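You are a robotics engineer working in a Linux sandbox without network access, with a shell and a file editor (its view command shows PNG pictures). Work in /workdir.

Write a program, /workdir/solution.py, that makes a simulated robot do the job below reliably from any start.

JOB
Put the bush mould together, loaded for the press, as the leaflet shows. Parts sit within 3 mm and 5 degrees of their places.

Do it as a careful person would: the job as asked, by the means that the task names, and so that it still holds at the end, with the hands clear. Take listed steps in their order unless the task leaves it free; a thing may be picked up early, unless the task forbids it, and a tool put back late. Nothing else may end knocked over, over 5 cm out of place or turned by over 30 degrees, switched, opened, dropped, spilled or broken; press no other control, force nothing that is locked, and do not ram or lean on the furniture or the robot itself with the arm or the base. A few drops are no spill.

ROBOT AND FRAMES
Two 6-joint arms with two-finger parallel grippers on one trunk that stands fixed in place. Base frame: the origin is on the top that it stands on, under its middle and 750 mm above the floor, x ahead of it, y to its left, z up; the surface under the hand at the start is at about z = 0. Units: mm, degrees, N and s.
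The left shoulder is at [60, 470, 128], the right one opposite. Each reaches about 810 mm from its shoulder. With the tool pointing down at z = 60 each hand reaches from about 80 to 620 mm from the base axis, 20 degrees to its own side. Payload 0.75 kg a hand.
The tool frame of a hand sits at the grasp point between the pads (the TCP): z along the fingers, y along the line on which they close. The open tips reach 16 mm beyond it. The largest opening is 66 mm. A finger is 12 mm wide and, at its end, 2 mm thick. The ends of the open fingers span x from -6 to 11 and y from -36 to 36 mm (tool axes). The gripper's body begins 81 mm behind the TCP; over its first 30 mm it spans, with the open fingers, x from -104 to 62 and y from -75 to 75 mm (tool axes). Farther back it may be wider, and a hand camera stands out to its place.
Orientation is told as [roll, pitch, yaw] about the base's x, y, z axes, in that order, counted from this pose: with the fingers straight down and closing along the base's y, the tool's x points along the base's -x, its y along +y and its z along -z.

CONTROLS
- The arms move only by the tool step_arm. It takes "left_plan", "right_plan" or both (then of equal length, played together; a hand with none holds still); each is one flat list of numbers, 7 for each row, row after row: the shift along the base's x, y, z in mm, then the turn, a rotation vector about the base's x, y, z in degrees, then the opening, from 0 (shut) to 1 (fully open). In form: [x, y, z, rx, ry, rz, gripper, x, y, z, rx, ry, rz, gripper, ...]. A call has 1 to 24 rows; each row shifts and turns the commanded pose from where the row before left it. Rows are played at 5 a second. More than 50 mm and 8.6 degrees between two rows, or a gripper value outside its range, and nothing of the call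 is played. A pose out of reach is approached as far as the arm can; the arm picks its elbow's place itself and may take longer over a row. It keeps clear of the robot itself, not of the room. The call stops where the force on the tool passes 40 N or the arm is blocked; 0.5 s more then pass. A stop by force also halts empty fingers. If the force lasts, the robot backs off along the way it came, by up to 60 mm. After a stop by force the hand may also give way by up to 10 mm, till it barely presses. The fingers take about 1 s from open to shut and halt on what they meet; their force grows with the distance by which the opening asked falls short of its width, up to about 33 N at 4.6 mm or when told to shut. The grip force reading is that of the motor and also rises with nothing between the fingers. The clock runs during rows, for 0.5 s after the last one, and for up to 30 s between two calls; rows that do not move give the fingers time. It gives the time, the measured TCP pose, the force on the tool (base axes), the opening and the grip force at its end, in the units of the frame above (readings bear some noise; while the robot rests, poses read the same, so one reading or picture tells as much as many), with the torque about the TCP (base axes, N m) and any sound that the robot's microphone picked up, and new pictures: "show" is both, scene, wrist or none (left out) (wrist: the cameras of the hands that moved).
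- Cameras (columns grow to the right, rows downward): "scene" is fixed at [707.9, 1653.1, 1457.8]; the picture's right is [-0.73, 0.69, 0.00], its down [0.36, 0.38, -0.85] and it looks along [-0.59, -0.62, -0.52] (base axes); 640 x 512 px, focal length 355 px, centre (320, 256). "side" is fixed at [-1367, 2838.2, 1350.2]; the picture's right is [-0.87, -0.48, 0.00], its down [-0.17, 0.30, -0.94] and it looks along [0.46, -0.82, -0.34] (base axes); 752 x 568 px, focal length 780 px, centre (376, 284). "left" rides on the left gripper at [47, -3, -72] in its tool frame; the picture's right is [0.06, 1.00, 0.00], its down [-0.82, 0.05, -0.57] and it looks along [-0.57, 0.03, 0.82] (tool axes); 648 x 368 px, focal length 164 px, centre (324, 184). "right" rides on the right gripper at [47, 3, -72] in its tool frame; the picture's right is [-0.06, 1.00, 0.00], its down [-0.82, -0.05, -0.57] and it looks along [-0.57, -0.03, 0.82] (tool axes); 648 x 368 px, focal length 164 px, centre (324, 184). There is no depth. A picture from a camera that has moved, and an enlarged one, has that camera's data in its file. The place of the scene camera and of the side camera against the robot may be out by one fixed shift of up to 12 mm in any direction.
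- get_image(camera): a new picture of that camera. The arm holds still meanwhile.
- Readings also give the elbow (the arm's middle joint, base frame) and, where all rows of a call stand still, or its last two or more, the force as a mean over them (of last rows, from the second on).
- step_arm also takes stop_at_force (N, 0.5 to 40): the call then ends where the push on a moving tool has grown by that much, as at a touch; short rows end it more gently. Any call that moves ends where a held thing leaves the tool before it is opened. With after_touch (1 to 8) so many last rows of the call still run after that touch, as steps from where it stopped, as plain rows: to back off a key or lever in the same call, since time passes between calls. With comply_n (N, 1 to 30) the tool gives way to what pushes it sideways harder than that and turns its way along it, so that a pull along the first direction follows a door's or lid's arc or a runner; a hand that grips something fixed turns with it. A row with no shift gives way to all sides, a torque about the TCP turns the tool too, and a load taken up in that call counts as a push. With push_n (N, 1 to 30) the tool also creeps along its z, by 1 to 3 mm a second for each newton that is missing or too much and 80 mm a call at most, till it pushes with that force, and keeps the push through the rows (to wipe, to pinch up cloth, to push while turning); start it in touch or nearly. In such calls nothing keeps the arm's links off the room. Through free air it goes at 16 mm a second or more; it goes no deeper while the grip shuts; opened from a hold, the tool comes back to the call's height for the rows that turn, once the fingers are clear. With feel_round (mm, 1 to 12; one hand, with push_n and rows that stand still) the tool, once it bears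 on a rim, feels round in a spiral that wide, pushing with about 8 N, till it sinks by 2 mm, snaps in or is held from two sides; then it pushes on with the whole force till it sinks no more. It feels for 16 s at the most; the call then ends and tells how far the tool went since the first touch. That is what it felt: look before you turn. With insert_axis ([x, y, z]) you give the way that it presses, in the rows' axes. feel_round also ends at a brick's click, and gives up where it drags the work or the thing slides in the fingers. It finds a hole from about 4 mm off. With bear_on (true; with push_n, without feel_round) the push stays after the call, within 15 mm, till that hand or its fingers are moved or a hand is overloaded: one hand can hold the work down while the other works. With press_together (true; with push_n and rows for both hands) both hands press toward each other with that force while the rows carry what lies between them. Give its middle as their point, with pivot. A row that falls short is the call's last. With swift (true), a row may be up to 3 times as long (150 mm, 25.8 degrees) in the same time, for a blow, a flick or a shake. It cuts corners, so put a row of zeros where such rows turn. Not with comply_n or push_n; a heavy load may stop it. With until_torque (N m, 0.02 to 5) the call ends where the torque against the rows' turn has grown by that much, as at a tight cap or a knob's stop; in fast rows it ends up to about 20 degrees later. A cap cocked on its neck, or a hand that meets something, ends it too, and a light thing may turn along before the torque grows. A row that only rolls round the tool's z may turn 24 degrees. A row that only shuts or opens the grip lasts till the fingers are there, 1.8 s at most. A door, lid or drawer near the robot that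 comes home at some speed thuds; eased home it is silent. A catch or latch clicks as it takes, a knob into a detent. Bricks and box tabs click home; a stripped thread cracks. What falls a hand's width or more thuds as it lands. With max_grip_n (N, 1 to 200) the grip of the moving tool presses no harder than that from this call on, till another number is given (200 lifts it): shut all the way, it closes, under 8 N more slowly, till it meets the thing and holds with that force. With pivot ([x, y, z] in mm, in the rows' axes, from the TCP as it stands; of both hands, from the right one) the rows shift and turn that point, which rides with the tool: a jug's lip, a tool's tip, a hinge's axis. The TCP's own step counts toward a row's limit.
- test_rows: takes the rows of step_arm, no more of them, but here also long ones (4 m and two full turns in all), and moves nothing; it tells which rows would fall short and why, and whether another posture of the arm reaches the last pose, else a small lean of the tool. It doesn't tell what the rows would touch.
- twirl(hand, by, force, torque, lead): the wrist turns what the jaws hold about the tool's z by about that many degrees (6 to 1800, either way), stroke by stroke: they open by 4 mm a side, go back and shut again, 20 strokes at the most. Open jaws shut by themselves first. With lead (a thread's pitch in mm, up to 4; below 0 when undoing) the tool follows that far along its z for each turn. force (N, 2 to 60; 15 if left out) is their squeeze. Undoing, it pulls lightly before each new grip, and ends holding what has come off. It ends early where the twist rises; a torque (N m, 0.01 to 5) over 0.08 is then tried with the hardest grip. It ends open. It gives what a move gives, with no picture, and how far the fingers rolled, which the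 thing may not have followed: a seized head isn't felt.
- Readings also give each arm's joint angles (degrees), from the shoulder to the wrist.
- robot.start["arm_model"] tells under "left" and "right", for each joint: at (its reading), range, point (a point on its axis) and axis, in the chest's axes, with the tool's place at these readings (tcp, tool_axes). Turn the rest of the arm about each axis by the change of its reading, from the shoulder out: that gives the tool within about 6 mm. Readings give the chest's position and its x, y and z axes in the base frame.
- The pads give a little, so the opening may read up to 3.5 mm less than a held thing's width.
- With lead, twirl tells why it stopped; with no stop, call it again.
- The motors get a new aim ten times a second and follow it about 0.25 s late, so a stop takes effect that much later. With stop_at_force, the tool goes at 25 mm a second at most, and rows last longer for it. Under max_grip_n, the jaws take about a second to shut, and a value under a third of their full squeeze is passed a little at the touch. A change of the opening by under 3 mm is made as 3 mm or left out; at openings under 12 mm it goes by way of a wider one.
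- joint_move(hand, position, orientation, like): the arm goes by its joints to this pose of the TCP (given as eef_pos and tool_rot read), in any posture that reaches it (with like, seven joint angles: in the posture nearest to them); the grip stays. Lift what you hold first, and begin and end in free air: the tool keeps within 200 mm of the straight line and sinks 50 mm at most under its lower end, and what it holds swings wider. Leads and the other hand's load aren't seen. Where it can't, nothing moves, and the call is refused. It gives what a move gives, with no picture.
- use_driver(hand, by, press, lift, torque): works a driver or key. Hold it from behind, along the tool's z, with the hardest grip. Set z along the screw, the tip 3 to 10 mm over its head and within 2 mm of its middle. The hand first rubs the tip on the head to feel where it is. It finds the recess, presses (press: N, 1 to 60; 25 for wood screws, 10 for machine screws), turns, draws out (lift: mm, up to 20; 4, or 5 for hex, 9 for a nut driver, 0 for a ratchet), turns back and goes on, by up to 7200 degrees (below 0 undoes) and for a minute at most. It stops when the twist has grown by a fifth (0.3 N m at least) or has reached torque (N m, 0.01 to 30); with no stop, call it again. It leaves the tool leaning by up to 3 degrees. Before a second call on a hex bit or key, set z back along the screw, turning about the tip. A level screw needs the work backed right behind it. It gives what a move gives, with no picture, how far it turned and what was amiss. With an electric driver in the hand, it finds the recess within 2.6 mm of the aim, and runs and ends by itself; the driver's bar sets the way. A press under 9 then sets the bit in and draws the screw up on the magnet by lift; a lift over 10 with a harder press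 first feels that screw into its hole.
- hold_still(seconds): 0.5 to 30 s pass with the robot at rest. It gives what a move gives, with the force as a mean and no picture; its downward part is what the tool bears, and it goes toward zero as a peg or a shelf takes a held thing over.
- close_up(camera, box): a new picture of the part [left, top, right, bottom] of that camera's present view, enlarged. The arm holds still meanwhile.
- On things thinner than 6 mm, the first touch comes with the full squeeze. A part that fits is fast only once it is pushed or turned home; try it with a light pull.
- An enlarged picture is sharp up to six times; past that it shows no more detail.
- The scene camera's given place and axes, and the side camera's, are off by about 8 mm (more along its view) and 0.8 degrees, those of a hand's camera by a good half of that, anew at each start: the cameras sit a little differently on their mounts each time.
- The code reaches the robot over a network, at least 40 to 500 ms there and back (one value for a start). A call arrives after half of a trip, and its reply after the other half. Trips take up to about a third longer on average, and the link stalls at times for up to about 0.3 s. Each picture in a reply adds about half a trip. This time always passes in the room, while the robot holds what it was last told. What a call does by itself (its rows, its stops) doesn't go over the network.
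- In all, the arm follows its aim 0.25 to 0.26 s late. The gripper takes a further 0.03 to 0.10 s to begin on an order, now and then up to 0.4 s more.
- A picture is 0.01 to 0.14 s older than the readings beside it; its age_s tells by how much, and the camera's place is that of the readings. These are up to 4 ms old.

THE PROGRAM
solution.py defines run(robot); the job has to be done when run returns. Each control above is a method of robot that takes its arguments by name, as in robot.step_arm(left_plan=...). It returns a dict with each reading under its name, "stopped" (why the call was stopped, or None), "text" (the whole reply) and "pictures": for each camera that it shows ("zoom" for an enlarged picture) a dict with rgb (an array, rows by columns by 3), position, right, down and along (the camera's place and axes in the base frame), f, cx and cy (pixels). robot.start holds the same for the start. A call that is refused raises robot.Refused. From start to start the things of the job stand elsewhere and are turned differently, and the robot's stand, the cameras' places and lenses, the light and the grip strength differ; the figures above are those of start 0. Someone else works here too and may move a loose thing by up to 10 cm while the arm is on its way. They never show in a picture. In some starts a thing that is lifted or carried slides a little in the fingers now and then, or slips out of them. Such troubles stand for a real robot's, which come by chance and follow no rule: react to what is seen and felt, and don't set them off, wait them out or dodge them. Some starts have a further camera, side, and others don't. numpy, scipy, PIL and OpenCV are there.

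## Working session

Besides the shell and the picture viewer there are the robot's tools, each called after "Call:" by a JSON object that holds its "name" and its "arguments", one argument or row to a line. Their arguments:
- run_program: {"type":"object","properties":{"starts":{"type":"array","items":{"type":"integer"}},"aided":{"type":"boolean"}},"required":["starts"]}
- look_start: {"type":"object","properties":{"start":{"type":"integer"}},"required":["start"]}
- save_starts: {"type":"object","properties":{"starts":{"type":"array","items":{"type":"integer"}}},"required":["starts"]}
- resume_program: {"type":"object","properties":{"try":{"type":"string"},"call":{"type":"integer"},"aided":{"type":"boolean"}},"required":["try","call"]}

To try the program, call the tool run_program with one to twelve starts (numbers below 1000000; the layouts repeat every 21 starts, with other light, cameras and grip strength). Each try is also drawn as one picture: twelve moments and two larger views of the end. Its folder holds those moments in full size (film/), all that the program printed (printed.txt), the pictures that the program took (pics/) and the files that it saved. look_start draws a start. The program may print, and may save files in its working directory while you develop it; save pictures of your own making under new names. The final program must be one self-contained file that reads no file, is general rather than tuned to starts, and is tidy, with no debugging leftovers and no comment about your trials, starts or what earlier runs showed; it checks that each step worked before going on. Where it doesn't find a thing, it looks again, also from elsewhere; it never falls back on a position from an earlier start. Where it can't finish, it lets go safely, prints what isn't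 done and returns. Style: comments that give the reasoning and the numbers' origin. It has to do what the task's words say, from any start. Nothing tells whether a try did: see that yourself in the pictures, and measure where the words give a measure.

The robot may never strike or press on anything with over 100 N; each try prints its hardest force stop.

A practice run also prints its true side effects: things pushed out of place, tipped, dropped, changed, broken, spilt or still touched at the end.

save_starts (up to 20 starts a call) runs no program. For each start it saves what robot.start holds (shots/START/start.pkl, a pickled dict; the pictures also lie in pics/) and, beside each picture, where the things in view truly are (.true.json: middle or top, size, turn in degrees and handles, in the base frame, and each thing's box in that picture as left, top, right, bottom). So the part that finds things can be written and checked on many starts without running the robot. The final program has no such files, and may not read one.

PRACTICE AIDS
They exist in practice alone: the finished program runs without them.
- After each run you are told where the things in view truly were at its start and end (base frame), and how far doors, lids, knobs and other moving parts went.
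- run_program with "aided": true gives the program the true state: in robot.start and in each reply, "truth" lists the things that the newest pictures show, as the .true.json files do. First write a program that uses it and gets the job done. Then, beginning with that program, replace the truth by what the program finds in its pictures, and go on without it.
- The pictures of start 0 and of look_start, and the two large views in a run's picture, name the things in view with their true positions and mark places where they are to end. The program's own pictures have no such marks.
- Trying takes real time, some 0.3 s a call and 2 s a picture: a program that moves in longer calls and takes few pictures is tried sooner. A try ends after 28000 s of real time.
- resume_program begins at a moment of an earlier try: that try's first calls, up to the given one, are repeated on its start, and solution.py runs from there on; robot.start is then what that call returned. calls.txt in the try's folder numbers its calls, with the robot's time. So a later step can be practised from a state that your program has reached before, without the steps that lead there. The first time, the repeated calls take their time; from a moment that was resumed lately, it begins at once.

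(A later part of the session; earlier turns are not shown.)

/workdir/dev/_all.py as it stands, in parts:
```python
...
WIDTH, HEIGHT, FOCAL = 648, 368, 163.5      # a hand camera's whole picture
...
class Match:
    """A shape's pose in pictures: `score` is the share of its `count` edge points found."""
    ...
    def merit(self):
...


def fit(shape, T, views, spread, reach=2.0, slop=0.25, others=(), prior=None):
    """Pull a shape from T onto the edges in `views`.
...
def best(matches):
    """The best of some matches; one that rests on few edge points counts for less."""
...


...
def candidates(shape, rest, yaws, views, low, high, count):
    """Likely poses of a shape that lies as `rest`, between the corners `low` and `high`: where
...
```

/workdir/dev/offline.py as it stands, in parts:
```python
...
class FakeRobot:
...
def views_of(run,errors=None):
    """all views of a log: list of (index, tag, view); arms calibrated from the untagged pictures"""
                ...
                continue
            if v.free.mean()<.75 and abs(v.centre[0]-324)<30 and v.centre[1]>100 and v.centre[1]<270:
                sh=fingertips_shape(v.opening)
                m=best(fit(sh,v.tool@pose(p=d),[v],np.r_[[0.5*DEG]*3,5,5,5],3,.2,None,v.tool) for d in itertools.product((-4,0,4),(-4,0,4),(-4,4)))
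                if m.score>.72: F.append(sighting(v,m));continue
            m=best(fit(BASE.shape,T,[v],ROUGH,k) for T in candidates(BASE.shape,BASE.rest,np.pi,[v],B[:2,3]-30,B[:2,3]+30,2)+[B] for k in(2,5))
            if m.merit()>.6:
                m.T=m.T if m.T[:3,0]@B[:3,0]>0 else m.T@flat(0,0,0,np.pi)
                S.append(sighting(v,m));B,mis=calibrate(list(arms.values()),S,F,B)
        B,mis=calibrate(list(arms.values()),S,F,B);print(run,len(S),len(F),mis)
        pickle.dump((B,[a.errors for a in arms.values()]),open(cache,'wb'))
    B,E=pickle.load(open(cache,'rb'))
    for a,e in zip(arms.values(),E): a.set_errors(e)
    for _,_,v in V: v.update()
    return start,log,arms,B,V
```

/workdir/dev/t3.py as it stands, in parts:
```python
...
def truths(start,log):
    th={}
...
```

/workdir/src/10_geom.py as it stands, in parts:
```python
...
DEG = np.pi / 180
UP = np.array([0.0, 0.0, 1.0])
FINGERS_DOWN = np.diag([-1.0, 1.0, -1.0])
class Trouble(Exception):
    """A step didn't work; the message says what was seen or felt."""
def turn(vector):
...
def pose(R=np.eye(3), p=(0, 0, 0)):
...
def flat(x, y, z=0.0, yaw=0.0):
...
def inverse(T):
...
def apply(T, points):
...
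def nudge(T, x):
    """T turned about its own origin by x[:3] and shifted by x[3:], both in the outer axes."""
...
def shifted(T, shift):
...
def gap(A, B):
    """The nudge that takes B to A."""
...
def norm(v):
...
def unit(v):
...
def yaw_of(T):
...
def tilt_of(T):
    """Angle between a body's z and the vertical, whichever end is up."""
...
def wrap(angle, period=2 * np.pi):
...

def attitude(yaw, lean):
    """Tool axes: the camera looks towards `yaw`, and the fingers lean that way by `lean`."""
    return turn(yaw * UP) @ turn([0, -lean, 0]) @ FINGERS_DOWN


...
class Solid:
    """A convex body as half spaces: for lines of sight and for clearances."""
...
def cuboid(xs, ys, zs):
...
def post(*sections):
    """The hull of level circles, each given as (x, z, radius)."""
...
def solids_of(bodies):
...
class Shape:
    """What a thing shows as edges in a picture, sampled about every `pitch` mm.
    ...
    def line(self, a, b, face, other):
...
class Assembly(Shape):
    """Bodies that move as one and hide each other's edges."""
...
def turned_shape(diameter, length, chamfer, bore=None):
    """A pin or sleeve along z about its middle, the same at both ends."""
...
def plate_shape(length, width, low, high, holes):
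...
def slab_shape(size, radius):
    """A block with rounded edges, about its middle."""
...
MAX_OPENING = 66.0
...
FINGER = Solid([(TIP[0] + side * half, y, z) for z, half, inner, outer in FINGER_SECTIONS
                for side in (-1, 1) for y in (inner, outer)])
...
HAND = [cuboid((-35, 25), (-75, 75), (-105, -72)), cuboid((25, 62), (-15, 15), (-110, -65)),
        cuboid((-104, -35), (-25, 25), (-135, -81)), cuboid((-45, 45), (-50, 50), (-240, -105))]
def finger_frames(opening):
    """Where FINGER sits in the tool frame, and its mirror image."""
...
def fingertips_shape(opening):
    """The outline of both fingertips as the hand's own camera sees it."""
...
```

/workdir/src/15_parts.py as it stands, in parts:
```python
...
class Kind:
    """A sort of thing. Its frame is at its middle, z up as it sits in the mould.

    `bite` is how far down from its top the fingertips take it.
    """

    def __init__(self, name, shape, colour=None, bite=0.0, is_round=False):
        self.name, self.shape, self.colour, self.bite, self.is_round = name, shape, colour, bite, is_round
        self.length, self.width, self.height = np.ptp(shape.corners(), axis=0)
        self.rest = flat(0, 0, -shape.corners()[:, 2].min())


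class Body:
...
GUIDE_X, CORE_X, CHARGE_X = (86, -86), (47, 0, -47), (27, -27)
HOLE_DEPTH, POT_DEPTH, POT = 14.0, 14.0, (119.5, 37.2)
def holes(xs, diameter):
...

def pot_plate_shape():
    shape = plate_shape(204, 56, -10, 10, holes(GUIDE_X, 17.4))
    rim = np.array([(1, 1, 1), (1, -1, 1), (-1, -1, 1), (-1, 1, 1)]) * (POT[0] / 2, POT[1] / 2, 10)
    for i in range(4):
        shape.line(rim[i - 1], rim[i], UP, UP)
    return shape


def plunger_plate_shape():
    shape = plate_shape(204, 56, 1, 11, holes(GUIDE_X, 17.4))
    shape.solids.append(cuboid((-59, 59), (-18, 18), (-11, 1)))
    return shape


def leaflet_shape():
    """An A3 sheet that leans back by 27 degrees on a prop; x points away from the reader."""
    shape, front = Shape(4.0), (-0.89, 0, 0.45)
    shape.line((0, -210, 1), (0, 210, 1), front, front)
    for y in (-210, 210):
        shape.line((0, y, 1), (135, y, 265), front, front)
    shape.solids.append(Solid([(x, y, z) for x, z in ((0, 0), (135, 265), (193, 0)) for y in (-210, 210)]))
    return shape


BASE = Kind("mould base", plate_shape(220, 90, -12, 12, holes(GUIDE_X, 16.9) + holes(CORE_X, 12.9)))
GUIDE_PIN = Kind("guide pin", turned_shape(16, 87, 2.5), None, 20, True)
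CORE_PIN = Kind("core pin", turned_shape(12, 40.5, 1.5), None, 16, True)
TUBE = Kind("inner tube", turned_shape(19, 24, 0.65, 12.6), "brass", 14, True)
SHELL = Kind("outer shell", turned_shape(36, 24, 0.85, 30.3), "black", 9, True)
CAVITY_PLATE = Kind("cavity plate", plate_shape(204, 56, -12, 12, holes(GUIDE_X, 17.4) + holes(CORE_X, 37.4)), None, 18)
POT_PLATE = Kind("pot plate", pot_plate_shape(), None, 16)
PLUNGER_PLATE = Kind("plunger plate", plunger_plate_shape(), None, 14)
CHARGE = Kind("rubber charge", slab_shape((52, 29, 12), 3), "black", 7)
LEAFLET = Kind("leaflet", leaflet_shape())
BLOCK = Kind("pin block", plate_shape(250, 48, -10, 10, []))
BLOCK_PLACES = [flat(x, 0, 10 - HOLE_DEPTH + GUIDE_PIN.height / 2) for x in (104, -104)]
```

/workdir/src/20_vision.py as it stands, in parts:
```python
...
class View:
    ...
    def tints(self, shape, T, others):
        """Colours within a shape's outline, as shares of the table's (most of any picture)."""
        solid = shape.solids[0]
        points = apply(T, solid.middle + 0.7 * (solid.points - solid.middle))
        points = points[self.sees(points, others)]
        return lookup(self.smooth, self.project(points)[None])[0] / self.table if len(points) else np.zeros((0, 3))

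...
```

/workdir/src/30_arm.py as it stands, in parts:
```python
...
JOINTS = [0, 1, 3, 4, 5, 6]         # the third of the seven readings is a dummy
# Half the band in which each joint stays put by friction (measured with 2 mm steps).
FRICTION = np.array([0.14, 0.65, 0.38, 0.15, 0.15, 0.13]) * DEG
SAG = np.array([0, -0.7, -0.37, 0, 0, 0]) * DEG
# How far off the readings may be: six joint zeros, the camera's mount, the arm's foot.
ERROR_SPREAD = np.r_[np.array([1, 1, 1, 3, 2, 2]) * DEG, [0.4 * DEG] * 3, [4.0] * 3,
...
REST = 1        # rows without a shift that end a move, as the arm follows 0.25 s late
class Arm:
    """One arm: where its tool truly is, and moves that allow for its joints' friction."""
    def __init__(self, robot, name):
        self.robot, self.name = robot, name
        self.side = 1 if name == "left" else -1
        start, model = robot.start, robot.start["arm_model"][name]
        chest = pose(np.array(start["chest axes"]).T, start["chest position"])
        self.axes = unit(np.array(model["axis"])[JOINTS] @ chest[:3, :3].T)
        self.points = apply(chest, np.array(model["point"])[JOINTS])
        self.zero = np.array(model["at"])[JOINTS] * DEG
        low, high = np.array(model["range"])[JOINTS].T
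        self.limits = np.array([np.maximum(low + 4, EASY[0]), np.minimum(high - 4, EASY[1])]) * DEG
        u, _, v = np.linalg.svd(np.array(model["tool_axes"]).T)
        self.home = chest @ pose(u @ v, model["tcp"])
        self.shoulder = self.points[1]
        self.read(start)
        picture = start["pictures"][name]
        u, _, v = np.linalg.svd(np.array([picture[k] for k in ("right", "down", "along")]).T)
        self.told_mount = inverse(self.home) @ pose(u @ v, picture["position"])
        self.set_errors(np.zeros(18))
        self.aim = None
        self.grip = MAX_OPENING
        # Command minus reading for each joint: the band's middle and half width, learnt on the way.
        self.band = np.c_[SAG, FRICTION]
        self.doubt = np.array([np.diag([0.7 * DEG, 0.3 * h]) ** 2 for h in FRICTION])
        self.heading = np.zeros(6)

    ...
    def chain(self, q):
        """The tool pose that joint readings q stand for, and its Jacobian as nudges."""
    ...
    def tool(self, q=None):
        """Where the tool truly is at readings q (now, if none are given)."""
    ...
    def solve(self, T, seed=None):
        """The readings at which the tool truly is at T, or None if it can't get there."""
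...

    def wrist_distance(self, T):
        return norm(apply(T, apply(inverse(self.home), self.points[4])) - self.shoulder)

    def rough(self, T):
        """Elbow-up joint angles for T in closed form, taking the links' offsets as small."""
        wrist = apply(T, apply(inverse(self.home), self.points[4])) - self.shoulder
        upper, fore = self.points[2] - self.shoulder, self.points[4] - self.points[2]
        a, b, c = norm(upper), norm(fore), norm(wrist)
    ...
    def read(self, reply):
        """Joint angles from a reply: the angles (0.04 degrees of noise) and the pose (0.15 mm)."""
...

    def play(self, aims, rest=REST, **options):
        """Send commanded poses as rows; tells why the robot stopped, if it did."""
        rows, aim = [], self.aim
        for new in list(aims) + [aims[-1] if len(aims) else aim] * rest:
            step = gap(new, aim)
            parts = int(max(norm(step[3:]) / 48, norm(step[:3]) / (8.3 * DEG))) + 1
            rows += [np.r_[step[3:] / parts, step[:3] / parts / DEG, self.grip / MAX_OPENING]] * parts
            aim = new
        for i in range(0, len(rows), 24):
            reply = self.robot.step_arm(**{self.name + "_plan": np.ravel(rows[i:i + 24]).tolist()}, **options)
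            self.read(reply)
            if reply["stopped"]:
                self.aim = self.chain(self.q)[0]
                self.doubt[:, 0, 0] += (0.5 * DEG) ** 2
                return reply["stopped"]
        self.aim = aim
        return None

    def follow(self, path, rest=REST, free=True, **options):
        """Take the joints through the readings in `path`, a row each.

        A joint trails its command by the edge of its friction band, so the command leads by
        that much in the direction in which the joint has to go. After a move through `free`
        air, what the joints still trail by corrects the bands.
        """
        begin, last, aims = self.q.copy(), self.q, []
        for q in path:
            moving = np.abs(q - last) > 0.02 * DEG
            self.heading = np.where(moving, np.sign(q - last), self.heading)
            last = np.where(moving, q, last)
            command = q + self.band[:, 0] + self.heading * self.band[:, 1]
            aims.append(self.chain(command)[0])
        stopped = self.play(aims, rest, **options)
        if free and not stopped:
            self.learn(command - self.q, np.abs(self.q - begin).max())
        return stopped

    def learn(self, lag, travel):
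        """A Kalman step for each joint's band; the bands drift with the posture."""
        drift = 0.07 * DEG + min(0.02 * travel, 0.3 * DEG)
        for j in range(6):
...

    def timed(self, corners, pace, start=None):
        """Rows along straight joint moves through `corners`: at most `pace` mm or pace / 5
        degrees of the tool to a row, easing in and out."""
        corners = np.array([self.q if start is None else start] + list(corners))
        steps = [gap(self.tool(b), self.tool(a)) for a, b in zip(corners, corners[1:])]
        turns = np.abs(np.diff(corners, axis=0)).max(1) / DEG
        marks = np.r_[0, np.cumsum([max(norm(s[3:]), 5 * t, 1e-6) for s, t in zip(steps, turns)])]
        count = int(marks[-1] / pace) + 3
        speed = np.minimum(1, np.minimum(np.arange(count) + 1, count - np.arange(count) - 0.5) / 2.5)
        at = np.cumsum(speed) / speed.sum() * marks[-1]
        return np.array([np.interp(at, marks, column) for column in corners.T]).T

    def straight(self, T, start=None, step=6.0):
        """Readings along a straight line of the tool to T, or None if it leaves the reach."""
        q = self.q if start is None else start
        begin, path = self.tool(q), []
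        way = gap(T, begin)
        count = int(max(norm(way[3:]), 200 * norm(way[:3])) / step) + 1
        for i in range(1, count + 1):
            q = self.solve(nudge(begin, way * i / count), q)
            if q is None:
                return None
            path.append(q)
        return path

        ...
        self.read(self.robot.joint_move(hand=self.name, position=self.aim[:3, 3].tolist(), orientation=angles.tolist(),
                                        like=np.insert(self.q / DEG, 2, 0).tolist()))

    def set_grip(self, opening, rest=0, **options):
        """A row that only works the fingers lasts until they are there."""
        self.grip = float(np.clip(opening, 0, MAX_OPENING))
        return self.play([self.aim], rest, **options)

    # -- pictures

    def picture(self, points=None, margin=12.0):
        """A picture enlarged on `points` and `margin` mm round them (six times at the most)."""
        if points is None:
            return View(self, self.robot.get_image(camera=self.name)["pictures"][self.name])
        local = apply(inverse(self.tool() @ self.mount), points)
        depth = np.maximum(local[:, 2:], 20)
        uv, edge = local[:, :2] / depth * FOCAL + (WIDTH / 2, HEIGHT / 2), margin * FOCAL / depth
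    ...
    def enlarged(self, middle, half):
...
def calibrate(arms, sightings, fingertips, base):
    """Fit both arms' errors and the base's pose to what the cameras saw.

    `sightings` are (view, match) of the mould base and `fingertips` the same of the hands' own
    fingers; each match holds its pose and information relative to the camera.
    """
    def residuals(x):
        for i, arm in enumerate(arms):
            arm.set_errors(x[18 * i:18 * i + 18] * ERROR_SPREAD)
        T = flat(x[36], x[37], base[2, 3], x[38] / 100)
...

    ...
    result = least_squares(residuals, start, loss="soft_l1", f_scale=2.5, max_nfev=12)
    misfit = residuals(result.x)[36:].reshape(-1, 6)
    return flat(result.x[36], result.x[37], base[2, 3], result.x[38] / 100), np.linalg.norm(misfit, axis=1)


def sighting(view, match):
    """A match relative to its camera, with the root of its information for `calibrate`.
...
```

```bash
cd /workdir && python3 - <<'EOF'
p='src/15_parts.py';s=open(p).read()
a=s.index('def pot_plate_shape');b=s.index('def plunger_plate_shape')
s=s[:a]+'''def pot_plate_shape():
    shape, (x, y) = plate_shape(204, 56, -10, 10, holes(GUIDE_X, 17.4)), np.array(POT) / 2
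    rim = np.array([(x, y, 10), (x, -y, 10), (-x, -y, 10), (-x, y, 10)])
    for i in range(4):
        shape.line(rim[i - 1], rim[i], UP, UP)
    shape.solids = [cuboid((-102, 102), (-28, 28), (-10, 10 - POT_DEPTH))]
    for side in (1, -1):
        shape.solids += [cuboid((side * x, side * 102), (-28, 28), (-10, 10)),
                         cuboid((-x, x), (side * y, side * 28), (-10, 10))]
    return shape


'''+s[b:]
a=s.index('def leaflet_shape');b=s.index('BASE = Kind')
s=s[:a]+'''def leaflet_shape():
    """An A3 sheet with a printed frame, leaning back on a prop; x points away from the reader."""
    shape, rise, front = Shape(4.0), unit(np.array([135.0, 0, 265])), (-0.89, 0, 0.45)
    for margin in (0, 8.5):
        ends = [margin * rise + (0, side * (210 - margin), 0) for side in (1, -1)]
        shape.line(*ends, front, front)
        for end in ends:
            shape.line(end, end + 250 * rise, front, front)
    shape.solids.append(Solid([(x, y, z) for x, z in ((-3, 0), (132, 265), (193, 0)) for y in (-213, 213)]))
    return shape


def solid_shape(*solids):
    shape = Shape(0)
    shape.solids = list(solids)
    return shape


'''+s[b:]
s+='''MAST = Kind("mast", solid_shape(post((0, 0, 51), (0, 20, 51)), post((0, 0, 45), (-5, 70, 40)),
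                                post((0, 50, 30), (-120, 620, 30))))
ARM_FOOT = Kind("arm's foot", solid_shape(post((0, 0, 102), (0, 22, 102)), post((0, 0, 65), (0, 170, 65))))
'''
open(p,'w').write(s)

p='src/30_arm.py';s=open(p).read()
a=s.index('# Half the band in which');b=s.index('# How far off the readings')
s=s[:a]+'''# Half the band in which each joint stays put by friction, and the band's middle (measured with
# 2 mm steps). The shoulder's are for the wrist 400 mm out, and grow with that distance.
FRICTION = np.array([0.14, 0.64, 0.38, 0.15, 0.15, 0.13]) * DEG
SAG = np.array([0, -0.8, -0.37, 0, 0, 0]) * DEG
SAG_PER_KG = np.array([0, -1.0, -0.5, 0, 0, 0]) * DEG
'''+s[b:]
s=s.replace('''        self.aim = None
        self.grip = MAX_OPENING
''','''        self.aim, self.aim_known = None, False
        self.grip, self.held = MAX_OPENING, None
''')
s=s.replace('''    def wrist_distance(self, T):
        return norm(apply(T, apply(inverse(self.home), self.points[4])) - self.shoulder)

    def rough(self, T):
        """Elbow-up joint angles for T in closed form, taking the links' offsets as small."""
        wrist = apply(T, apply(inverse(self.home), self.points[4])) - self.shoulder
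''','''    def wrist(self, T):
        """From the shoulder to the wrist, with the tool at T."""
        return apply(T @ inverse(self.home), self.points[4]) - self.shoulder

    def rough(self, T):
        """Elbow-up joint angles for T in closed form, taking the links' offsets as small."""
        wrist = self.wrist(T)
''')
a=s.index('    def play(self');b=s.index('    def timed(')
s=s[:a]+'''    def play(self, aims, rest=REST, **options):
        """Send commanded poses as rows."""
        rows, aim = [], self.aim
        for new in list(aims) + [aims[-1]] * rest:
            step = gap(new, aim)
            parts = int(max(norm(step[3:]) / 48, norm(step[:3]) / (8.3 * DEG))) + 1
            rows += [np.r_[step[3:] / parts, step[:3] / parts / DEG, self.grip / MAX_OPENING]] * parts
            aim = new
        for i in range(0, len(rows), 24):
            reply = self.robot.step_arm(**{self.name + "_plan": np.ravel(rows[i:i + 24]).tolist()}, **options)
            self.read(reply)
            if reply["stopped"]:
                self.aim, self.aim_known = self.chain(self.q + self.band[:, 0] * self.lever(self.q))[0], False
                raise Trouble("the %s arm was stopped: %s" % (self.name, reply["stopped"]))
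        self.aim = aim

    def lever(self, q):
        return np.array([1, max(0.4, norm(self.wrist(self.chain(q)[0])[:2]) / 400), 1, 1, 1, 1])

    def follow(self, path, rest=REST, free=True):
        """Take the joints through the readings in `path`, a row each.

        A joint trails its command by the edge of its friction band, so the command leads by
        that much in the direction in which the joint has to go. After a move through `free`
        air, what the joints still trail by corrects the bands.
        """
        begin, last, aims = self.q.copy(), self.q, []
        for q in path:
            moving = np.abs(q - last) > 0.02 * DEG
            self.heading = np.where(moving, np.sign(q - last), self.heading)
            last = np.where(moving, q, last)
            command = q + (self.band[:, 0] + self.heading * self.band[:, 1]) * self.lever(q)
            aims.append(self.chain(command)[0])
        self.play(aims, rest)
        if free and self.aim_known:
            self.learn((command - self.q) / self.lever(self.q), np.abs(self.q - begin).max())

    def learn(self, lag, travel):
        """A Kalman step for each joint's band; the bands drift with the posture."""
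        drift = 0.15 * DEG + min(0.02 * travel, 0.2 * DEG)
        for j in range(6):
            P = self.doubt[j] + np.diag([drift, 0.15 * drift]) ** 2
            H = np.array([1.0, self.heading[j]])
            gain = P @ H / (H @ P @ H + (0.05 * DEG) ** 2)
            self.band[j] += gain * (lag[j] - H @ self.band[j])
            self.doubt[j] = P - np.outer(gain, H @ P)
        self.band[:, 1] = np.clip(self.band[:, 1], 0.3 * FRICTION, 2 * FRICTION)

    def hold(self, body):
        """Note what the hand holds now (its pose is in the tool frame), or None."""
        for held, sign in ((self.held, -1), (body, 1)):
            if held:
                self.band[:, 0] += sign * held.kind.weight * SAG_PER_KG
        self.held = body

'''+s[b:]
a=s.index('    def straight(self');b=s.index('    # -- pictures')
s=s[:a]+'''    def reach(self, T, seed=None):
        q = self.solve(T, seed)
        if q is None:
            raise Trouble("a pose is out of the %s arm's reach" % self.name)
        return q

    def slide(self, T, pace=8.0, free=True):
        """Take the tool to T in a straight line; a short one is a single row, which strays least."""
        begin, path = self.tool(), [self.q]
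        way = gap(T, begin)
        count = int(max(norm(way[3:]), 200 * norm(way[:3])) / pace) + 1
        for i in range(1, count + 1):
            path.append(self.reach(nudge(begin, way * i / count), path[-1]))
        self.follow(path[1:], REST + (pace > 8), free)

    def approach(self, T, points, within):
        """Bring the tool down to T, until its `points` are `within` so many mm of their line.

        Every joint arrives from the side from which it will go on downwards, with a halt on the
        way: what it trails by at the halt is what it will trail by at T and below.
        """
        goal = self.reach(T, self.q)
        ahead = self.reach(shifted(T, -6 * UP), goal) - goal
        side = np.where(np.abs(ahead) > 0.03 * DEG, np.sign(ahead), np.where(goal > self.q, 1, -1))
        run_up = side * np.maximum(np.abs(ahead), 0.25 * DEG)
        self.follow(np.vstack([self.timed([goal - 2.2 * run_up], 14), goal - np.outer((1.5, 1), run_up)]))
        for _ in range(5):
            self.follow([goal], REST + 1)
            miss = apply(self.tool(), points) - apply(T, points)
            off = np.linalg.norm(miss[:, :2], axis=1).max()
            if off < within and miss[:, 2].max() < 3:
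                break
        return off

    def reset_aim(self):
        """Rows shift a commanded pose that no reading tells. After a joint move it is known."""
        self.aim = self.chain(self.q + self.band[:, 0] * self.lever(self.q))[0]
        angles = Rotation.from_matrix(self.aim[:3, :3] @ FINGERS_DOWN).as_euler("xyz", degrees=True)
        self.read(self.robot.joint_move(hand=self.name, position=self.aim[:3, 3].tolist(), orientation=angles.tolist(),
                                        like=np.insert(self.q / DEG, 2, 0).tolist()))
        self.aim_known = True

    def set_grip(self, opening, **options):
        """A row that only works the fingers lasts until they are there."""
        self.grip = float(np.clip(opening, 0, MAX_OPENING))
        self.play([self.aim], **options)

'''+s[b:]
open(p,'w').write(s)

p='src/15_parts.py';s=open(p).read()
s=s.replace('''    `bite` is how far down from its top the fingertips take it.
    """

    def __init__(self, name, shape, colour=None, bite=0.0, is_round=False):
        self.name, self.shape, self.colour, self.bite, self.is_round = name, shape, colour, bite, is_round
''','''    `bite` is how far down from its top the fingertips take it; `weight` is in kg.
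    """

    def __init__(self, name, shape, bite=0.0, weight=0.0, colour=None, is_round=False):
        self.name, self.shape, self.bite, self.weight = name, shape, bite, weight
        self.colour, self.is_round = colour, is_round
''')
a=s.index('GUIDE_PIN = Kind');b=s.index('LEAFLET = Kind')
s=s[:a]+'''GUIDE_PIN = Kind("guide pin", turned_shape(16, 87, 2.5), 20, 0.13, is_round=True)
CORE_PIN = Kind("core pin", turned_shape(12, 40.5, 1.5), 16, is_round=True)
TUBE = Kind("inner tube", turned_shape(19, 24, 0.65, 12.6), 14, colour="brass", is_round=True)
SHELL = Kind("outer shell", turned_shape(36, 24, 0.85, 30.3), 9, colour="black", is_round=True)
CAVITY_PLATE = Kind("cavity plate", plate_shape(204, 56, -12, 12, holes(GUIDE_X, 17.4) + holes(CORE_X, 37.4)), 18, 0.5)
POT_PLATE = Kind("pot plate", pot_plate_shape(), 16, 0.45)
PLUNGER_PLATE = Kind("plunger plate", plunger_plate_shape(), 14, 0.45)
CHARGE = Kind("rubber charge", slab_shape((52, 29, 12), 3), 7, colour="black")
'''+s[b:]
open(p,'w').write(s)
EOF
cat > src/35_room.py <<'EOF'

# ---------------------------------------------------------------- clearances and ways

FAR = 25.0          # clearances aren't told beyond this
ROOMY = 14.0        # clearance for brisk moves, in which the tool strays by up to about 8 mm


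def finger_solids(tool, opening):
    return [(FINGER, tool @ frame) for frame in finger_frames(opening)]


def hand_solids(tool, opening, held=None):
    load = solids_of([Body(held.kind, tool @ held.T)]) if held else []
    return finger_solids(tool, opening) + [(solid, tool) for solid in HAND] + load


def lowest(solids):
    return min(apply(T, solid.corners)[:, 2].min() for solid, T in solids)


def highest(solids):
    return max(apply(T, solid.corners)[:, 2].max() for solid, T in solids)


def overlaps(body, others):
    points = np.vstack([apply(T, s.middle + 0.7 * (s.points - s.middle)) for s, T in solids_of([body])])
    return any(solid.distance(apply(inverse(T), points)).min() < 0 for solid, T in solids_of(others))


class Obstacles:
    """Solids that stand still."""

    def __init__(self, solids):
        self.solids = [(s, inverse(T), apply(T, s.points)) for s, T in solids]
        self.middles = np.array([apply(T, s.middle) for s, T in solids]).reshape(-1, 3)
        self.radii = np.array([s.radius for s, _ in solids])

    def clearance(self, moving):
        """Two convex bodies meet with an edge of one of them."""
        least = FAR
        for solid, T in moving:
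            points, middle = apply(T, solid.points), apply(T, solid.middle)
            for i in np.nonzero(np.linalg.norm(self.middles - middle, axis=1) - self.radii - solid.radius < least)[0]:
                other, back, edges = self.solids[i]
                if other.distance(apply(back, middle)) - solid.radius < least:
                    near = edges[np.linalg.norm(edges - middle, axis=1) < solid.radius + least]
                    least = min(least, other.distance(apply(back, points)).min(),
                                solid.distance(apply(inverse(T), near)).min(initial=FAR))
        return least


def climb(arm, q, room):
    """Joint readings straight up from q until `room(q)` is ample, or the reach ends."""
    path = [q]
    while room(path[-1]) < ROOMY + 2 and len(path) < 18:
        q = arm.solve(shifted(arm.tool(path[0]), 8 * len(path) * UP), path[-1])
        if q is None:
            break
        path.append(q)
    return path


def way(arm, start, goal, room):
    """Corners of a joint move that keeps `room(q)` mm clear: direct, else higher or nearer.

    Lifting at the shoulder and bending the elbow never leave the reach; the wrist makes up
    for both, so the tool keeps its lean.
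    """
    def bent(q, lift, bend):
        change = np.array([0, -lift - 0.6 * bend, bend, 0, lift - 0.4 * bend, 0]) * DEG
        return np.clip(q + change, *arm.limits)

    needed, ways = min(ROOMY, room(start) - 1.5, room(goal) - 1.5), []
    for lift, bend in itertools.product((0, 5, 10, 16, 24), (0, 25, 50, -25)):
        corners = [bent(start, lift, 0), bent(0.8 * start + 0.2 * goal, lift, bend),
                   bent(0.2 * start + 0.8 * goal, lift, bend), bent(goal, lift, 0), goal]
        ways.append((min(room(q) for q in arm.timed(corners, 14, start)), corners))
        if ways[-1][0] >= needed:
            break
    clear, corners = max(ways, key=lambda w: w[0])
    if clear < min(needed, 6):
        raise Trouble("the %s arm finds no free way" % arm.name)
    return corners

EOF
cat > src/40_bench.py <<'EOF'

# ---------------------------------------------------------------- the bench

BENCH = np.array([(-40, -560), (660, 460)])      # the part of the top that the hands reach
LEAFLETS = np.array([(300, -400), (750, 850)])   # where a leaflet's foot could be in their way
ROUGH = np.r_[[4 * DEG] * 3, 20, 20, 15]         # how far off an uncalibrated camera may be
LYING_FLAT = np.r_[0.3 * DEG, 0.3 * DEG, 1, 30, 30, 1.0]
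FOUND = 0.5     # merit from which a match counts; other things reach about 0.4, a part 0.6 to 0.9
PACE = 32       # mm a row between places: brisk, yet the lagging joints cut corners by little


def has_colour(kind, T, views, others):
    """Black parts have a quarter of the top's brightness, brass has half its share of blue."""
    if not kind.colour:
        return True
    tints = np.vstack([view.tints(kind.shape, T, others) for view in views])
    if not len(tints):
        return False
    if kind.colour == "black":
        return np.percentile(tints.mean(1), 40) < 0.42
    return np.median(tints[:, 2] / (tints[:, 0] + 0.01)) < 0.72


class Bench:
    """Both arms and what is known to stand where."""

    def __init__(self, robot):
        self.robot = robot
        self.arms = [Arm(robot, "left"), Arm(robot, "right")]
        self.own = [Body(MAST, np.eye(4))] + [Body(ARM_FOOT, flat(*arm.shoulder[:2])) for arm in self.arms]
        self.base = None
        self.mould = [Body(BASE, np.eye(4))]    # the base and the parts in it, in the base's frame
        self.scenery, self.loose = [], []
        # A hand in transit keeps above the guide pins until the bench has been seen, then above
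        # the small parts (41 mm), wherever someone may have moved them.
        self.floor = 100.0
        self.surveys = 0
        self.active = None

    def built(self, base=None):
        return [Body(body.kind, (self.base if base is None else base) @ body.T) for body in self.mould]

    def bodies(self):
        return self.own + self.scenery + self.loose + ([] if self.base is None else self.built())

    # -- getting about

    def travel(self, arm, T):
        """Straight up out of tight places, across, and straight down to T; the other arm makes way."""
        if self.active not in (None, arm):
            self.park(self.active)
        self.active = arm
        obstacles = Obstacles(solids_of(self.bodies()))

        def room(q):
            moving = hand_solids(arm.tool(q), max(arm.opening, arm.grip), arm.held)
            return min(obstacles.clearance(moving), lowest(moving) - self.floor)

        out, down = climb(arm, arm.q, room), climb(arm, arm.reach(T), room)[::-1]
        if not arm.aim_known:
            arm.follow(arm.timed(out, 10))
            arm.reset_aim()
            out = [arm.q]
        legs = [(out, 12), ([out[-1]] + way(arm, out[-1], down[0], room), PACE), (down, 12)]
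        arm.follow(np.vstack([arm.timed(leg[1:], pace, leg[0]) for leg, pace in legs if len(leg) > 1]), rest=2)

    def park(self, arm):
        self.travel(arm, pose(attitude(0, 0), (230, arm.side * 380, 220)))
        self.active = None

    # -- calibration

    def sight_base(self, arm, view):
        """Find the base in a whole picture, then measure it in an enlarged one."""
        starts = candidates(BASE.shape, BASE.rest, np.pi, [view], *BENCH, 4)
        rough = best(fit(BASE.shape, T, [view], ROUGH, 6) for T in starts)
        if rough.merit() < 0.55:
            return None
        view = arm.picture(apply(rough.T, BASE.shape.corners()))
        match = best(fit(BASE.shape, rough.T, [view], ROUGH, reach) for reach in (1.5, 3, 6))
        return (view, match) if match.merit() > 0.65 else None

    def sight_fingertips(self, arm):
        shape = fingertips_shape(arm.opening)
        view = arm.picture(apply(arm.tool(), shape.sharp[:, 0]), 10)
        starts = [view.tool @ pose(p=shift) for shift in itertools.product((-4, 0, 4), (-4, 0, 4), (-4, 4))]
        match = best(fit(shape, T, [view], np.r_[[0.5 * DEG] * 3, 5, 5, 5], 3, 0.2, None, view.tool) for T in starts)
        return [sighting(view, match)] if match.score > 0.72 else []

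    def calibrate(self):
        """Each hand's camera looks at the mould base from seven sides, and at its own fingers."""
        sightings, fingertips = [], []

        def add(view, match):
            match.T = facing(match.T, self.base)
            sightings.append(sighting(view, match))
            self.base = calibrate(self.arms, sightings, fingertips, self.base)

        for arm in self.arms:
            arm.reset_aim()
            self.park(arm)
        for arm in self.arms:
            for x in (260, 140, 380):
                self.travel(arm, pose(attitude(0, 0), (x, arm.side * 60, 220)))
                found = self.sight_base(arm, arm.picture())
                if found:
                    break
            else:
                raise Trouble("the %s hand's camera doesn't find the mould base" % arm.name)
            if self.base is None:
                self.base = flat(*found[1].T[:2, 3], BASE.height / 2, yaw_of(found[1].T))
            fingertips += self.sight_fingertips(arm)
            add(*found)
            outward = np.arctan2(*(self.base[:3, 3] - arm.shoulder)[1::-1])
            for yaw, lean, distance, beyond in ((70, 0, 230, -70), (0, 12, 210, -30), (-80, 0, 230, -70),
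                                                (-35, 30, 230, 0), (35, 35, 290, 0), (0, 20, 270, -70)):
                R = attitude(outward + yaw * DEG, lean * DEG)
                target = self.base[:3, 3] + beyond * np.array([np.cos(outward), np.sin(outward), 0])
                T = pose(R, target - R @ (arm.mount[:3, 3] + distance * np.array([-0.1, 0, 1])))
                if arm.solve(T) is None:
                    continue
                self.travel(arm, T)
                view, near = arm.picture(apply(self.base, BASE.shape.corners()), 20), self.base[:2, 3]
                starts = candidates(BASE.shape, BASE.rest, np.pi, [view], near - 30, near + 30, 2) + [self.base]
                match = best(fit(BASE.shape, T, [view], ROUGH, reach) for T in starts for reach in (2, 5))
                if match.merit() > FOUND:
                    add(view, match)
            fingertips += self.sight_fingertips(arm)
        self.base = calibrate(self.arms, sightings, fingertips, self.base)

    # -- what stands where

    def survey(self):
        """Each camera sees its side of the bench strip by strip, from other places each time.

        The fingers are in the picture's lower half, so the upper one is taken, enlarged twice.
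        """
        ahead, aside, inward = ((0, 200, 0), (-25, 130, 25), (20, 290, -20))[self.surveys % 3]
        self.surveys += 1
        views, half = [], np.array([WIDTH, HEIGHT]) / 4
        for arm in sorted(self.arms, key=lambda arm: arm is not self.active):
            arm.grip = MAX_OPENING
            for x, lean in ((390, 25), (370, 0), (230, 0), (90, 0)):
                T = pose(attitude(-arm.side * inward * DEG, lean * DEG), (x + ahead, arm.side * aside, 200))
                if arm.solve(T) is not None and Obstacles(solids_of(self.bodies())).clearance(hand_solids(T, MAX_OPENING)) > ROOMY:
                    self.travel(arm, T)
                    views += [arm.enlarged(half * (i, 1) + (shift, 0), half) for i, shift in ((1, 12), (3, -12))]
        return views

    def recognise(self, kind, starts, views, count, reach=2.5, within=()):
        """Up to `count` things of a kind that the views show near the poses `starts`."""
        known = self.bodies()
        taken, found = [body for body in known if body not in within], []
        matches = [fit(kind.shape, T, views, LYING_FLAT, reach, 0.7, known)
                   for T in starts if not overlaps(Body(kind, T), taken)]
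        for match in sorted(matches, key=Match.merit, reverse=True):
            body = Body(kind, match.T)
            if (len(found) < count and match.merit() > FOUND and not overlaps(body, taken + found)
                    and has_colour(kind, match.T, views, known)):
                found.append(body)
        return found

    def search(self, kind, rest, views, count, area=BENCH):
        """Things of a kind that lie as `rest`. A small outline fits in many places, so many are tried."""
        yaws = 0 if kind.is_round and tilt_of(rest) < 1 else np.pi
        starts = candidates(kind.shape, rest, yaws, views, *area, 8 if kind.length > 100 else 70)
        return self.recognise(kind, starts, views, count)

    def identify(self, views, wanted):
        """Find the mould, the scenery and the `wanted` parts; returns those that are missing."""
        mould = Assembly(self.mould)
        match = fit(mould, self.base, views, LYING_FLAT, 3, 0.7)
        if match.merit() < FOUND:
            starts = candidates(BASE.shape, BASE.rest, np.pi, views, *BENCH, 8)
            match = best([match] + [fit(mould, facing(T, self.base), views, LYING_FLAT, 3, 0.7) for T in starts])
        self.base = flat(*match.T[:2, 3], BASE.height / 2, yaw_of(match.T))
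        self.scenery, self.loose = [], []
        blocks = self.search(BLOCK, BLOCK.rest, views, 1)
        self.scenery += blocks
        # Only a leaflet's foot line lies level, and that tells little of where it ends.
        feet = candidates(LEAFLET.shape, flat(0, 0, 0, -30 * DEG), 60 * DEG, views, *LEAFLETS, 16)
        self.scenery += self.recognise(LEAFLET, [T @ flat(x, y) for T in feet for x in (0, -10) for y in (-20, 0, 20)], views, 2, 5)

        def missing(kind):
            return wanted.count(kind) - sum(body.kind is kind for body in self.loose)

        # Large things come first, as their edges mimic small ones.
        kinds = sorted(dict.fromkeys(wanted), key=lambda kind: -kind.length)
        for kind in kinds:
            if kind is GUIDE_PIN:
                starts = [block.T @ place for block in blocks for place in BLOCK_PLACES]
                self.loose += self.recognise(kind, starts, views, missing(kind), within=blocks)
            else:
                self.loose += self.search(kind, kind.rest, views, missing(kind))
        # What has slipped from a hand may lie on its side, or on top of something.
        supports = [(0.0, BENCH)]
        for body in self.built() + blocks + self.loose:
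            if body.kind.length > 100:
                corners = apply(body.T, body.shape.corners())
                supports.append((corners[:, 2].max(), (corners[:, :2].min(0), corners[:, :2].max(0))))
        for (height, area), kind in itertools.product(supports, kinds):
            lying = [pose(turn([0, np.pi / 2, 0]), kind.width / 2 * UP)] if kind.is_round else []
            for rest in lying + [kind.rest]:
                if missing(kind):
                    self.loose += self.search(kind, shifted(rest, height * UP), views, missing(kind), area)
        self.floor = 32.0
        return [kind for kind in kinds if missing(kind)]

    def take_stock(self, wanted):
        views = []
        for _ in range(3):
            views += self.survey()
            if not self.identify(views, wanted):
                break

EOF
python3 - <<'EOF'
p='/workdir/src/10_geom.py';s=open(p).read()
s=s.replace('''def attitude(''','''def facing(T, like):
    """The pose of a thing that is the same turned by 180 degrees, turned to be nearest to `like`."""
    return T if T[:3, 0] @ like[:3, 0] > 0 else T @ flat(0, 0, 0, np.pi)


def attitude(''')
open(p,'w').write(s)
p='/workdir/src/30_arm.py';s=open(p).read()
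s=s.replace('''    misfit = residuals(result.x)[36:].reshape(-1, 6)
    return flat(result.x[36], result.x[37], base[2, 3], result.x[38] / 100), np.linalg.norm(misfit, axis=1)
''','''    residuals(result.x)     # leaves the arms with the errors that were found
    return flat(result.x[36], result.x[37], base[2, 3], result.x[38] / 100)
''')
open(p,'w').write(s)
p='/workdir/dev/offline.py';s=open(p).read()
s=s.replace('B,mis=calibrate','B=calibrate').replace('len(F),mis)','len(F))')
open(p,'w').write(s)
EOF
cat > dev/t5.py <<'EOF'
from offline import *
from t3 import truths
W=[GUIDE_PIN]*2+[CORE_PIN]*3+[TUBE]*3+[CAVITY_PLATE]+[SHELL]*3+[POT_PLATE]+[CHARGE]*2+[PLUNGER_PLATE]
for run in sys.argv[1:]:
    start,log,arms,B,V=views_of(run);tr=truths(start,log);tb=[t for t in tr if t['name']=='mould base'][0]
    dy=wrap(yaw_of(B)-tb['yaw']*DEG,np.pi);toT=flat(*tb['centre'][:2])@flat(0,0,0,-dy)@flat(*-B[:2,3])
    vs=[v for i,tag,v in V if tag=='survey'];b=Bench(FakeRobot(start));b.arms=list(arms.values());b.base=B;t0=time.time()
    miss=b.identify(vs,W);print(run,'missing',[k.name for k in miss],'%.1f s'%(time.time()-t0))
    o=[]
    for x in b.scenery+b.loose:
        p=apply(toT,x.T[:3,3]);near=min(tr,key=lambda t:norm(p[:2]-t['centre'][:2]));d=norm(p[:2]-near['centre'][:2])
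        o.append('%s %.1f'%(x.kind.name,d) if near['name']==x.kind.name and d<8 else '!! %s %s tilt %d'%(x.kind.name,p.round(),tilt_of(x.T)/DEG))
    print('  ',', '.join(o))
    pickle.dump((b.base,[(x.kind.name,x.T) for x in b.scenery],[(x.kind.name,x.T) for x in b.loose]),open(f'/workdir/dev/stock_{run}.pkl','wb'))
EOF
python3 dev/t5.py 008_start0 008_start2 010_start5 010_start7 010_start12
```

```text
008_start0 missing [] 17.3 s
   !! pin block [403. -15.  11.] tilt 0, !! leaflet [507. -37.   3.] tilt 0, !! leaflet [497. 688.  -0.] tilt 0, cavity plate 0.6, pot plate 0.2, plunger plate 1.7, rubber charge 0.7, rubber charge 1.4, outer shell 1.0, outer shell 0.6, outer shell 1.1, inner tube 0.6, inner tube 0.7, inner tube 1.1, guide pin 0.3, guide pin 0.5, core pin 0.5, core pin 0.2, core pin 0.5
008_start2 missing ['outer shell'] 61.4 s
   !! pin block [438.  -2.  11.] tilt 0, !! leaflet [507. -78.  -1.] tilt 0, cavity plate 1.7, pot plate 1.2, !! plunger plate [ 441. -338.   11.] tilt 0, rubber charge 0.7, rubber charge 0.1, outer shell 1.4, outer shell 0.7, inner tube 0.6, inner tube 0.2, inner tube 0.7, guide pin 0.7, guide pin 1.3, core pin 0.2, core pin 0.5, core pin 0.9
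010_start5 missing [] 25.2 s
   !! pin block [387.  27.  11.] tilt 0, !! leaflet [467.  27.   1.] tilt 0, cavity plate 1.8, pot plate 2.0, plunger plate 2.1, rubber charge 3.9, rubber charge 2.8, outer shell 3.0, outer shell 2.5, outer shell 2.5, inner tube 3.0, inner tube 1.2, inner tube 2.5, guide pin 1.2, guide pin 2.0, core pin 2.7, core pin 1.3, core pin 1.7
010_start7 missing [] 23.3 s
   !! pin block [408. -13.  12.] tilt 0, !! leaflet [492. 683.  -0.] tilt 0, cavity plate 1.6, pot plate 1.8, !! plunger plate [ 437. -296.   11.] tilt 0, rubber charge 1.8, rubber charge 2.8, outer shell 1.1, outer shell 0.8, outer shell 1.6, inner tube 1.4, inner tube 1.2, inner tube 1.6, guide pin 0.8, guide pin 0.6, core pin 2.9, core pin 0.5, core pin 0.7
010_start12 missing [] 21.0 s
   pin block 0.3, !! leaflet [496. 719.  -0.] tilt 0, cavity plate 0.4, pot plate 0.6, plunger plate 0.5, rubber charge 0.7, rubber charge 1.0, outer shell 0.7, outer shell 1.3, outer shell 0.4, inner tube 0.6, inner tube 0.5, inner tube 0.4, guide pin 0.4, guide pin 0.5, core pin 0.7, core pin 1.1, core pin 1.0
```

```bash
cd /workdir && cat > dev/t4d.py <<'EOF'
from offline import *
for run in sys.argv[1:]:
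    start,log,arms,B,V=views_of(run)
    vs=[v for i,tag,v in V if tag=='survey'];t0=time.time()
    C=candidates(LEAFLET.shape,flat(0,0,0,-30*DEG),60*DEG,vs,*LEAFLETS,16);print(run)
    for T in C:
        m=best(fit(LEAFLET.shape,T@flat(x,d),vs,LYING_FLAT,5,.7) for d in (-20,0,20) for x in(0,-10))
        if m.merit()>.33: print('   ',T[:3,3].round(),round(yaw_of(T)/DEG),'->',m.T[:3,3].round(),round(yaw_of(m.T)/DEG),round(m.merit(),2),m.count)
    if run=='008_start2':
        for T in candidates(SHELL.shape,SHELL.rest,0,vs,(30,150),(90,220),3):
            m=fit(SHELL.shape,T,vs,LYING_FLAT,2.5,.7);print(T[:3,3],m.T[:3,3],m.merit(),m.count,np.percentile(np.vstack([v.tints(SHELL.shape,m.T,()) for v in vs]).mean(1),[10,25,40,50]))
EOF
python3 dev/t4d.py 008_start2 010_start5 010_start7 010_start12
```

```text
008_start2
    [504. -63.   0.] 1 -> [511. -68.  -1.] 0 0.6 681
[ 57.6 184.8  12. ] [ 58.19 185.42  15.46] 0.6190444820970639 479 [0.48 0.58 0.67 0.69]
[ 36. 160.  12.] [ 37.11 160.81  11.99] 0.15117932872916542 353 [0.89 0.95 0.99 1.01]
[ 60.  151.2  12. ] [ 60.44 153.05  13.47] 0.1553582268983102 501 [0.23 0.87 0.93 0.94]
010_start5
    [464.  26.   0.] 1 -> [471.  26.   1.] 1 0.74 821
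    [433. 700.   0.] 1 -> [442. 723.  -1.] 0 0.41 296
    [535. 726.   0.] -15 -> [533. 754.  -0.] -16 0.37 253
    [433. 655.   0.] 1 -> [447. 686.   0.] -1 0.35 333
    [544. 753.   0.] -15 -> [538. 765.   0.] -15 0.38 242
010_start7
    [491. -50.   0.] 3 -> [498. -52.   2.] 2 0.46 685
    [486. 669.   0.] 1 -> [496. 679.  -0.] 0 0.68 175
    [486. 602.   0.] 1 -> [496. 632.  -0.] 0 0.56 199
010_start12
    [504.  35.   0.] 3 -> [510.  20.  -1.] 1 0.39 726
    [491. 713.   0.] 1 -> [501. 719.  -0.] 0 0.57 169
    [482. 664.   0.] 1 -> [492. 694.  -0.] 0 0.35 177
    [491. 575.   0.] -2 -> [500. 600.  -0.] 0 0.38 225
```

```bash
cd /workdir && python3 - <<'EOF'
p='src/40_bench.py';s=open(p).read()
s=s.replace("for x in (0, -10) for y in (-20, 0, 20)], views, 2, 5)","for x in (0, 7, 14) for y in (-16, 0, 16)], views, 2, 4)")
s=s.replace("np.percentile(tints.mean(1), 40) < 0.42","np.percentile(tints.mean(1), 25) < 0.42")
s=s.replace("np.median(tints[:, 2] / (tints[:, 0] + 0.01)) < 0.72","np.percentile(tints[:, 2] / (tints[:, 0] + 0.01), 25) < 0.7")
open(p,'w').write(s)
p='src/20_vision.py';s=open(p).read()
s=s.replace("solid.middle + 0.7 * (solid.points - solid.middle))\n        points = points[self.sees","solid.middle + 0.9 * (solid.points - solid.middle))\n        points = points[self.sees")
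open(p,'w').write(s)
EOF
cat > /tmp/prof.py <<'EOF'
import cProfile,pstats,sys
sys.path.insert(0,'/workdir/dev');sys.argv=['x','008_start2']
cProfile.run(open('/workdir/dev/t5.py').read(),'/tmp/p.out');pstats.Stats('/tmp/p.out').sort_stats('cumtime').print_stats(22)
EOF
python3 /tmp/prof.py | cut -c1-250 | grep -v '^$' | head -32; python3 dev/t5.py 008_start0 010_start5 010_start7 010_start12 | cut -c1-170
```

```text
008_start2 missing [] 38.6 s
   !! pin block [438.  -2.  11.] tilt 0, !! leaflet [507. -77.  -0.] tilt 0, cavity plate 1.7, pot plate 1.2, !! plunger plate [ 441. -338.   11.] tilt 0, rubber charge 0.7, rubber charge 0.1, outer shell 1.4, outer shell 0.4, outer shell 0.7, inner 
Mon Dec 28 08:28:41 2026    /tmp/p.out
         11265117 function calls (11248249 primitive calls) in 40.393 seconds
   Ordered by: cumulative time
   List reduced from 2666 to 22 due to restriction <22>
   ncalls  tottime  percall  cumtime  percall filename:lineno(function)
    517/1    0.006    0.000   40.399   40.399 {built-in method builtins.exec}
        1    0.001    0.001   38.640   38.640 /workdir/dev/_all.py:1125(identify)
       10    0.006    0.001   30.024    3.002 /workdir/dev/_all.py:1106(recognise)
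      292    0.888    0.003   29.393    0.101 /workdir/dev/_all.py:475(fit)
        8    0.005    0.001   21.223    2.653 /workdir/dev/_all.py:1119(search)
     9468    0.341    0.000   21.214    0.002 /workdir/dev/_all.py:428(samples)
     9596    0.291    0.000   16.086    0.002 /workdir/dev/_all.py:420(sees)
     9626    1.216    0.000   14.921    0.002 /workdir/dev/_all.py:135(in_sight)
   137642    5.480    0.000   10.661    0.000 /workdir/dev/_all.py:111(hides)
        9    0.770    0.086    8.540    0.949 /workdir/dev/_all.py:547(candidates)
   581096    5.665    0.000    5.665    0.000 {method 'reduce' of 'numpy.ufunc' objects}
        9    0.911    0.101    4.483    0.498 /workdir/dev/_all.py:520(edge_map)
     7951    0.812    0.000    4.423    0.001 /workdir/dev/_all.py:446(edge_peaks)
     9477    0.913    0.000    3.976    0.000 /workdir/dev/_all.py:189(edges)
      743    2.900    0.004    2.900    0.004 {built-in method scipy.fft._pocketfft.pypocketfft.c2c}
     8039    0.118    0.000    2.839    0.000 {built-in method builtins.sum}
    31804    1.385    0.000    2.721    0.000 /workdir/dev/_all.py:449(<genexpr>)
008_start0 missing [] 22.9 s
   !! pin block [403. -15.  11.] tilt 0, !! leaflet [507. -37.   2.] tilt 0, !! leaflet [497. 678.   0.] tilt 0, cavity plate 0.6, pot plate 0.2, plunger plate 1.7, rubbe
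010_start5 missing [] 21.7 s
   !! pin block [387.  27.  11.] tilt 0, !! leaflet [468.  27.  -0.] tilt 0, !! leaflet [438. 728.   0.] tilt 0, cavity plate 1.8, pot plate 2.0, plunger plate 2.1, rubbe
010_start7 missing [] 27.1 s
   !! pin block [408. -13.  12.] tilt 0, !! leaflet [492. 683.  -0.] tilt 0, !! leaflet [504. -47.   1.] tilt 0, cavity plate 1.6, pot plate 1.8, !! plunger plate [ 437. 
010_start12 missing [] 26.9 s
   pin block 0.3, !! leaflet [496. 732.  -0.] tilt 0, cavity plate 0.4, pot plate 0.6, plunger plate 0.5, rubber charge 0.7, rubber charge 1.0, outer shell 0.7, outer she
```

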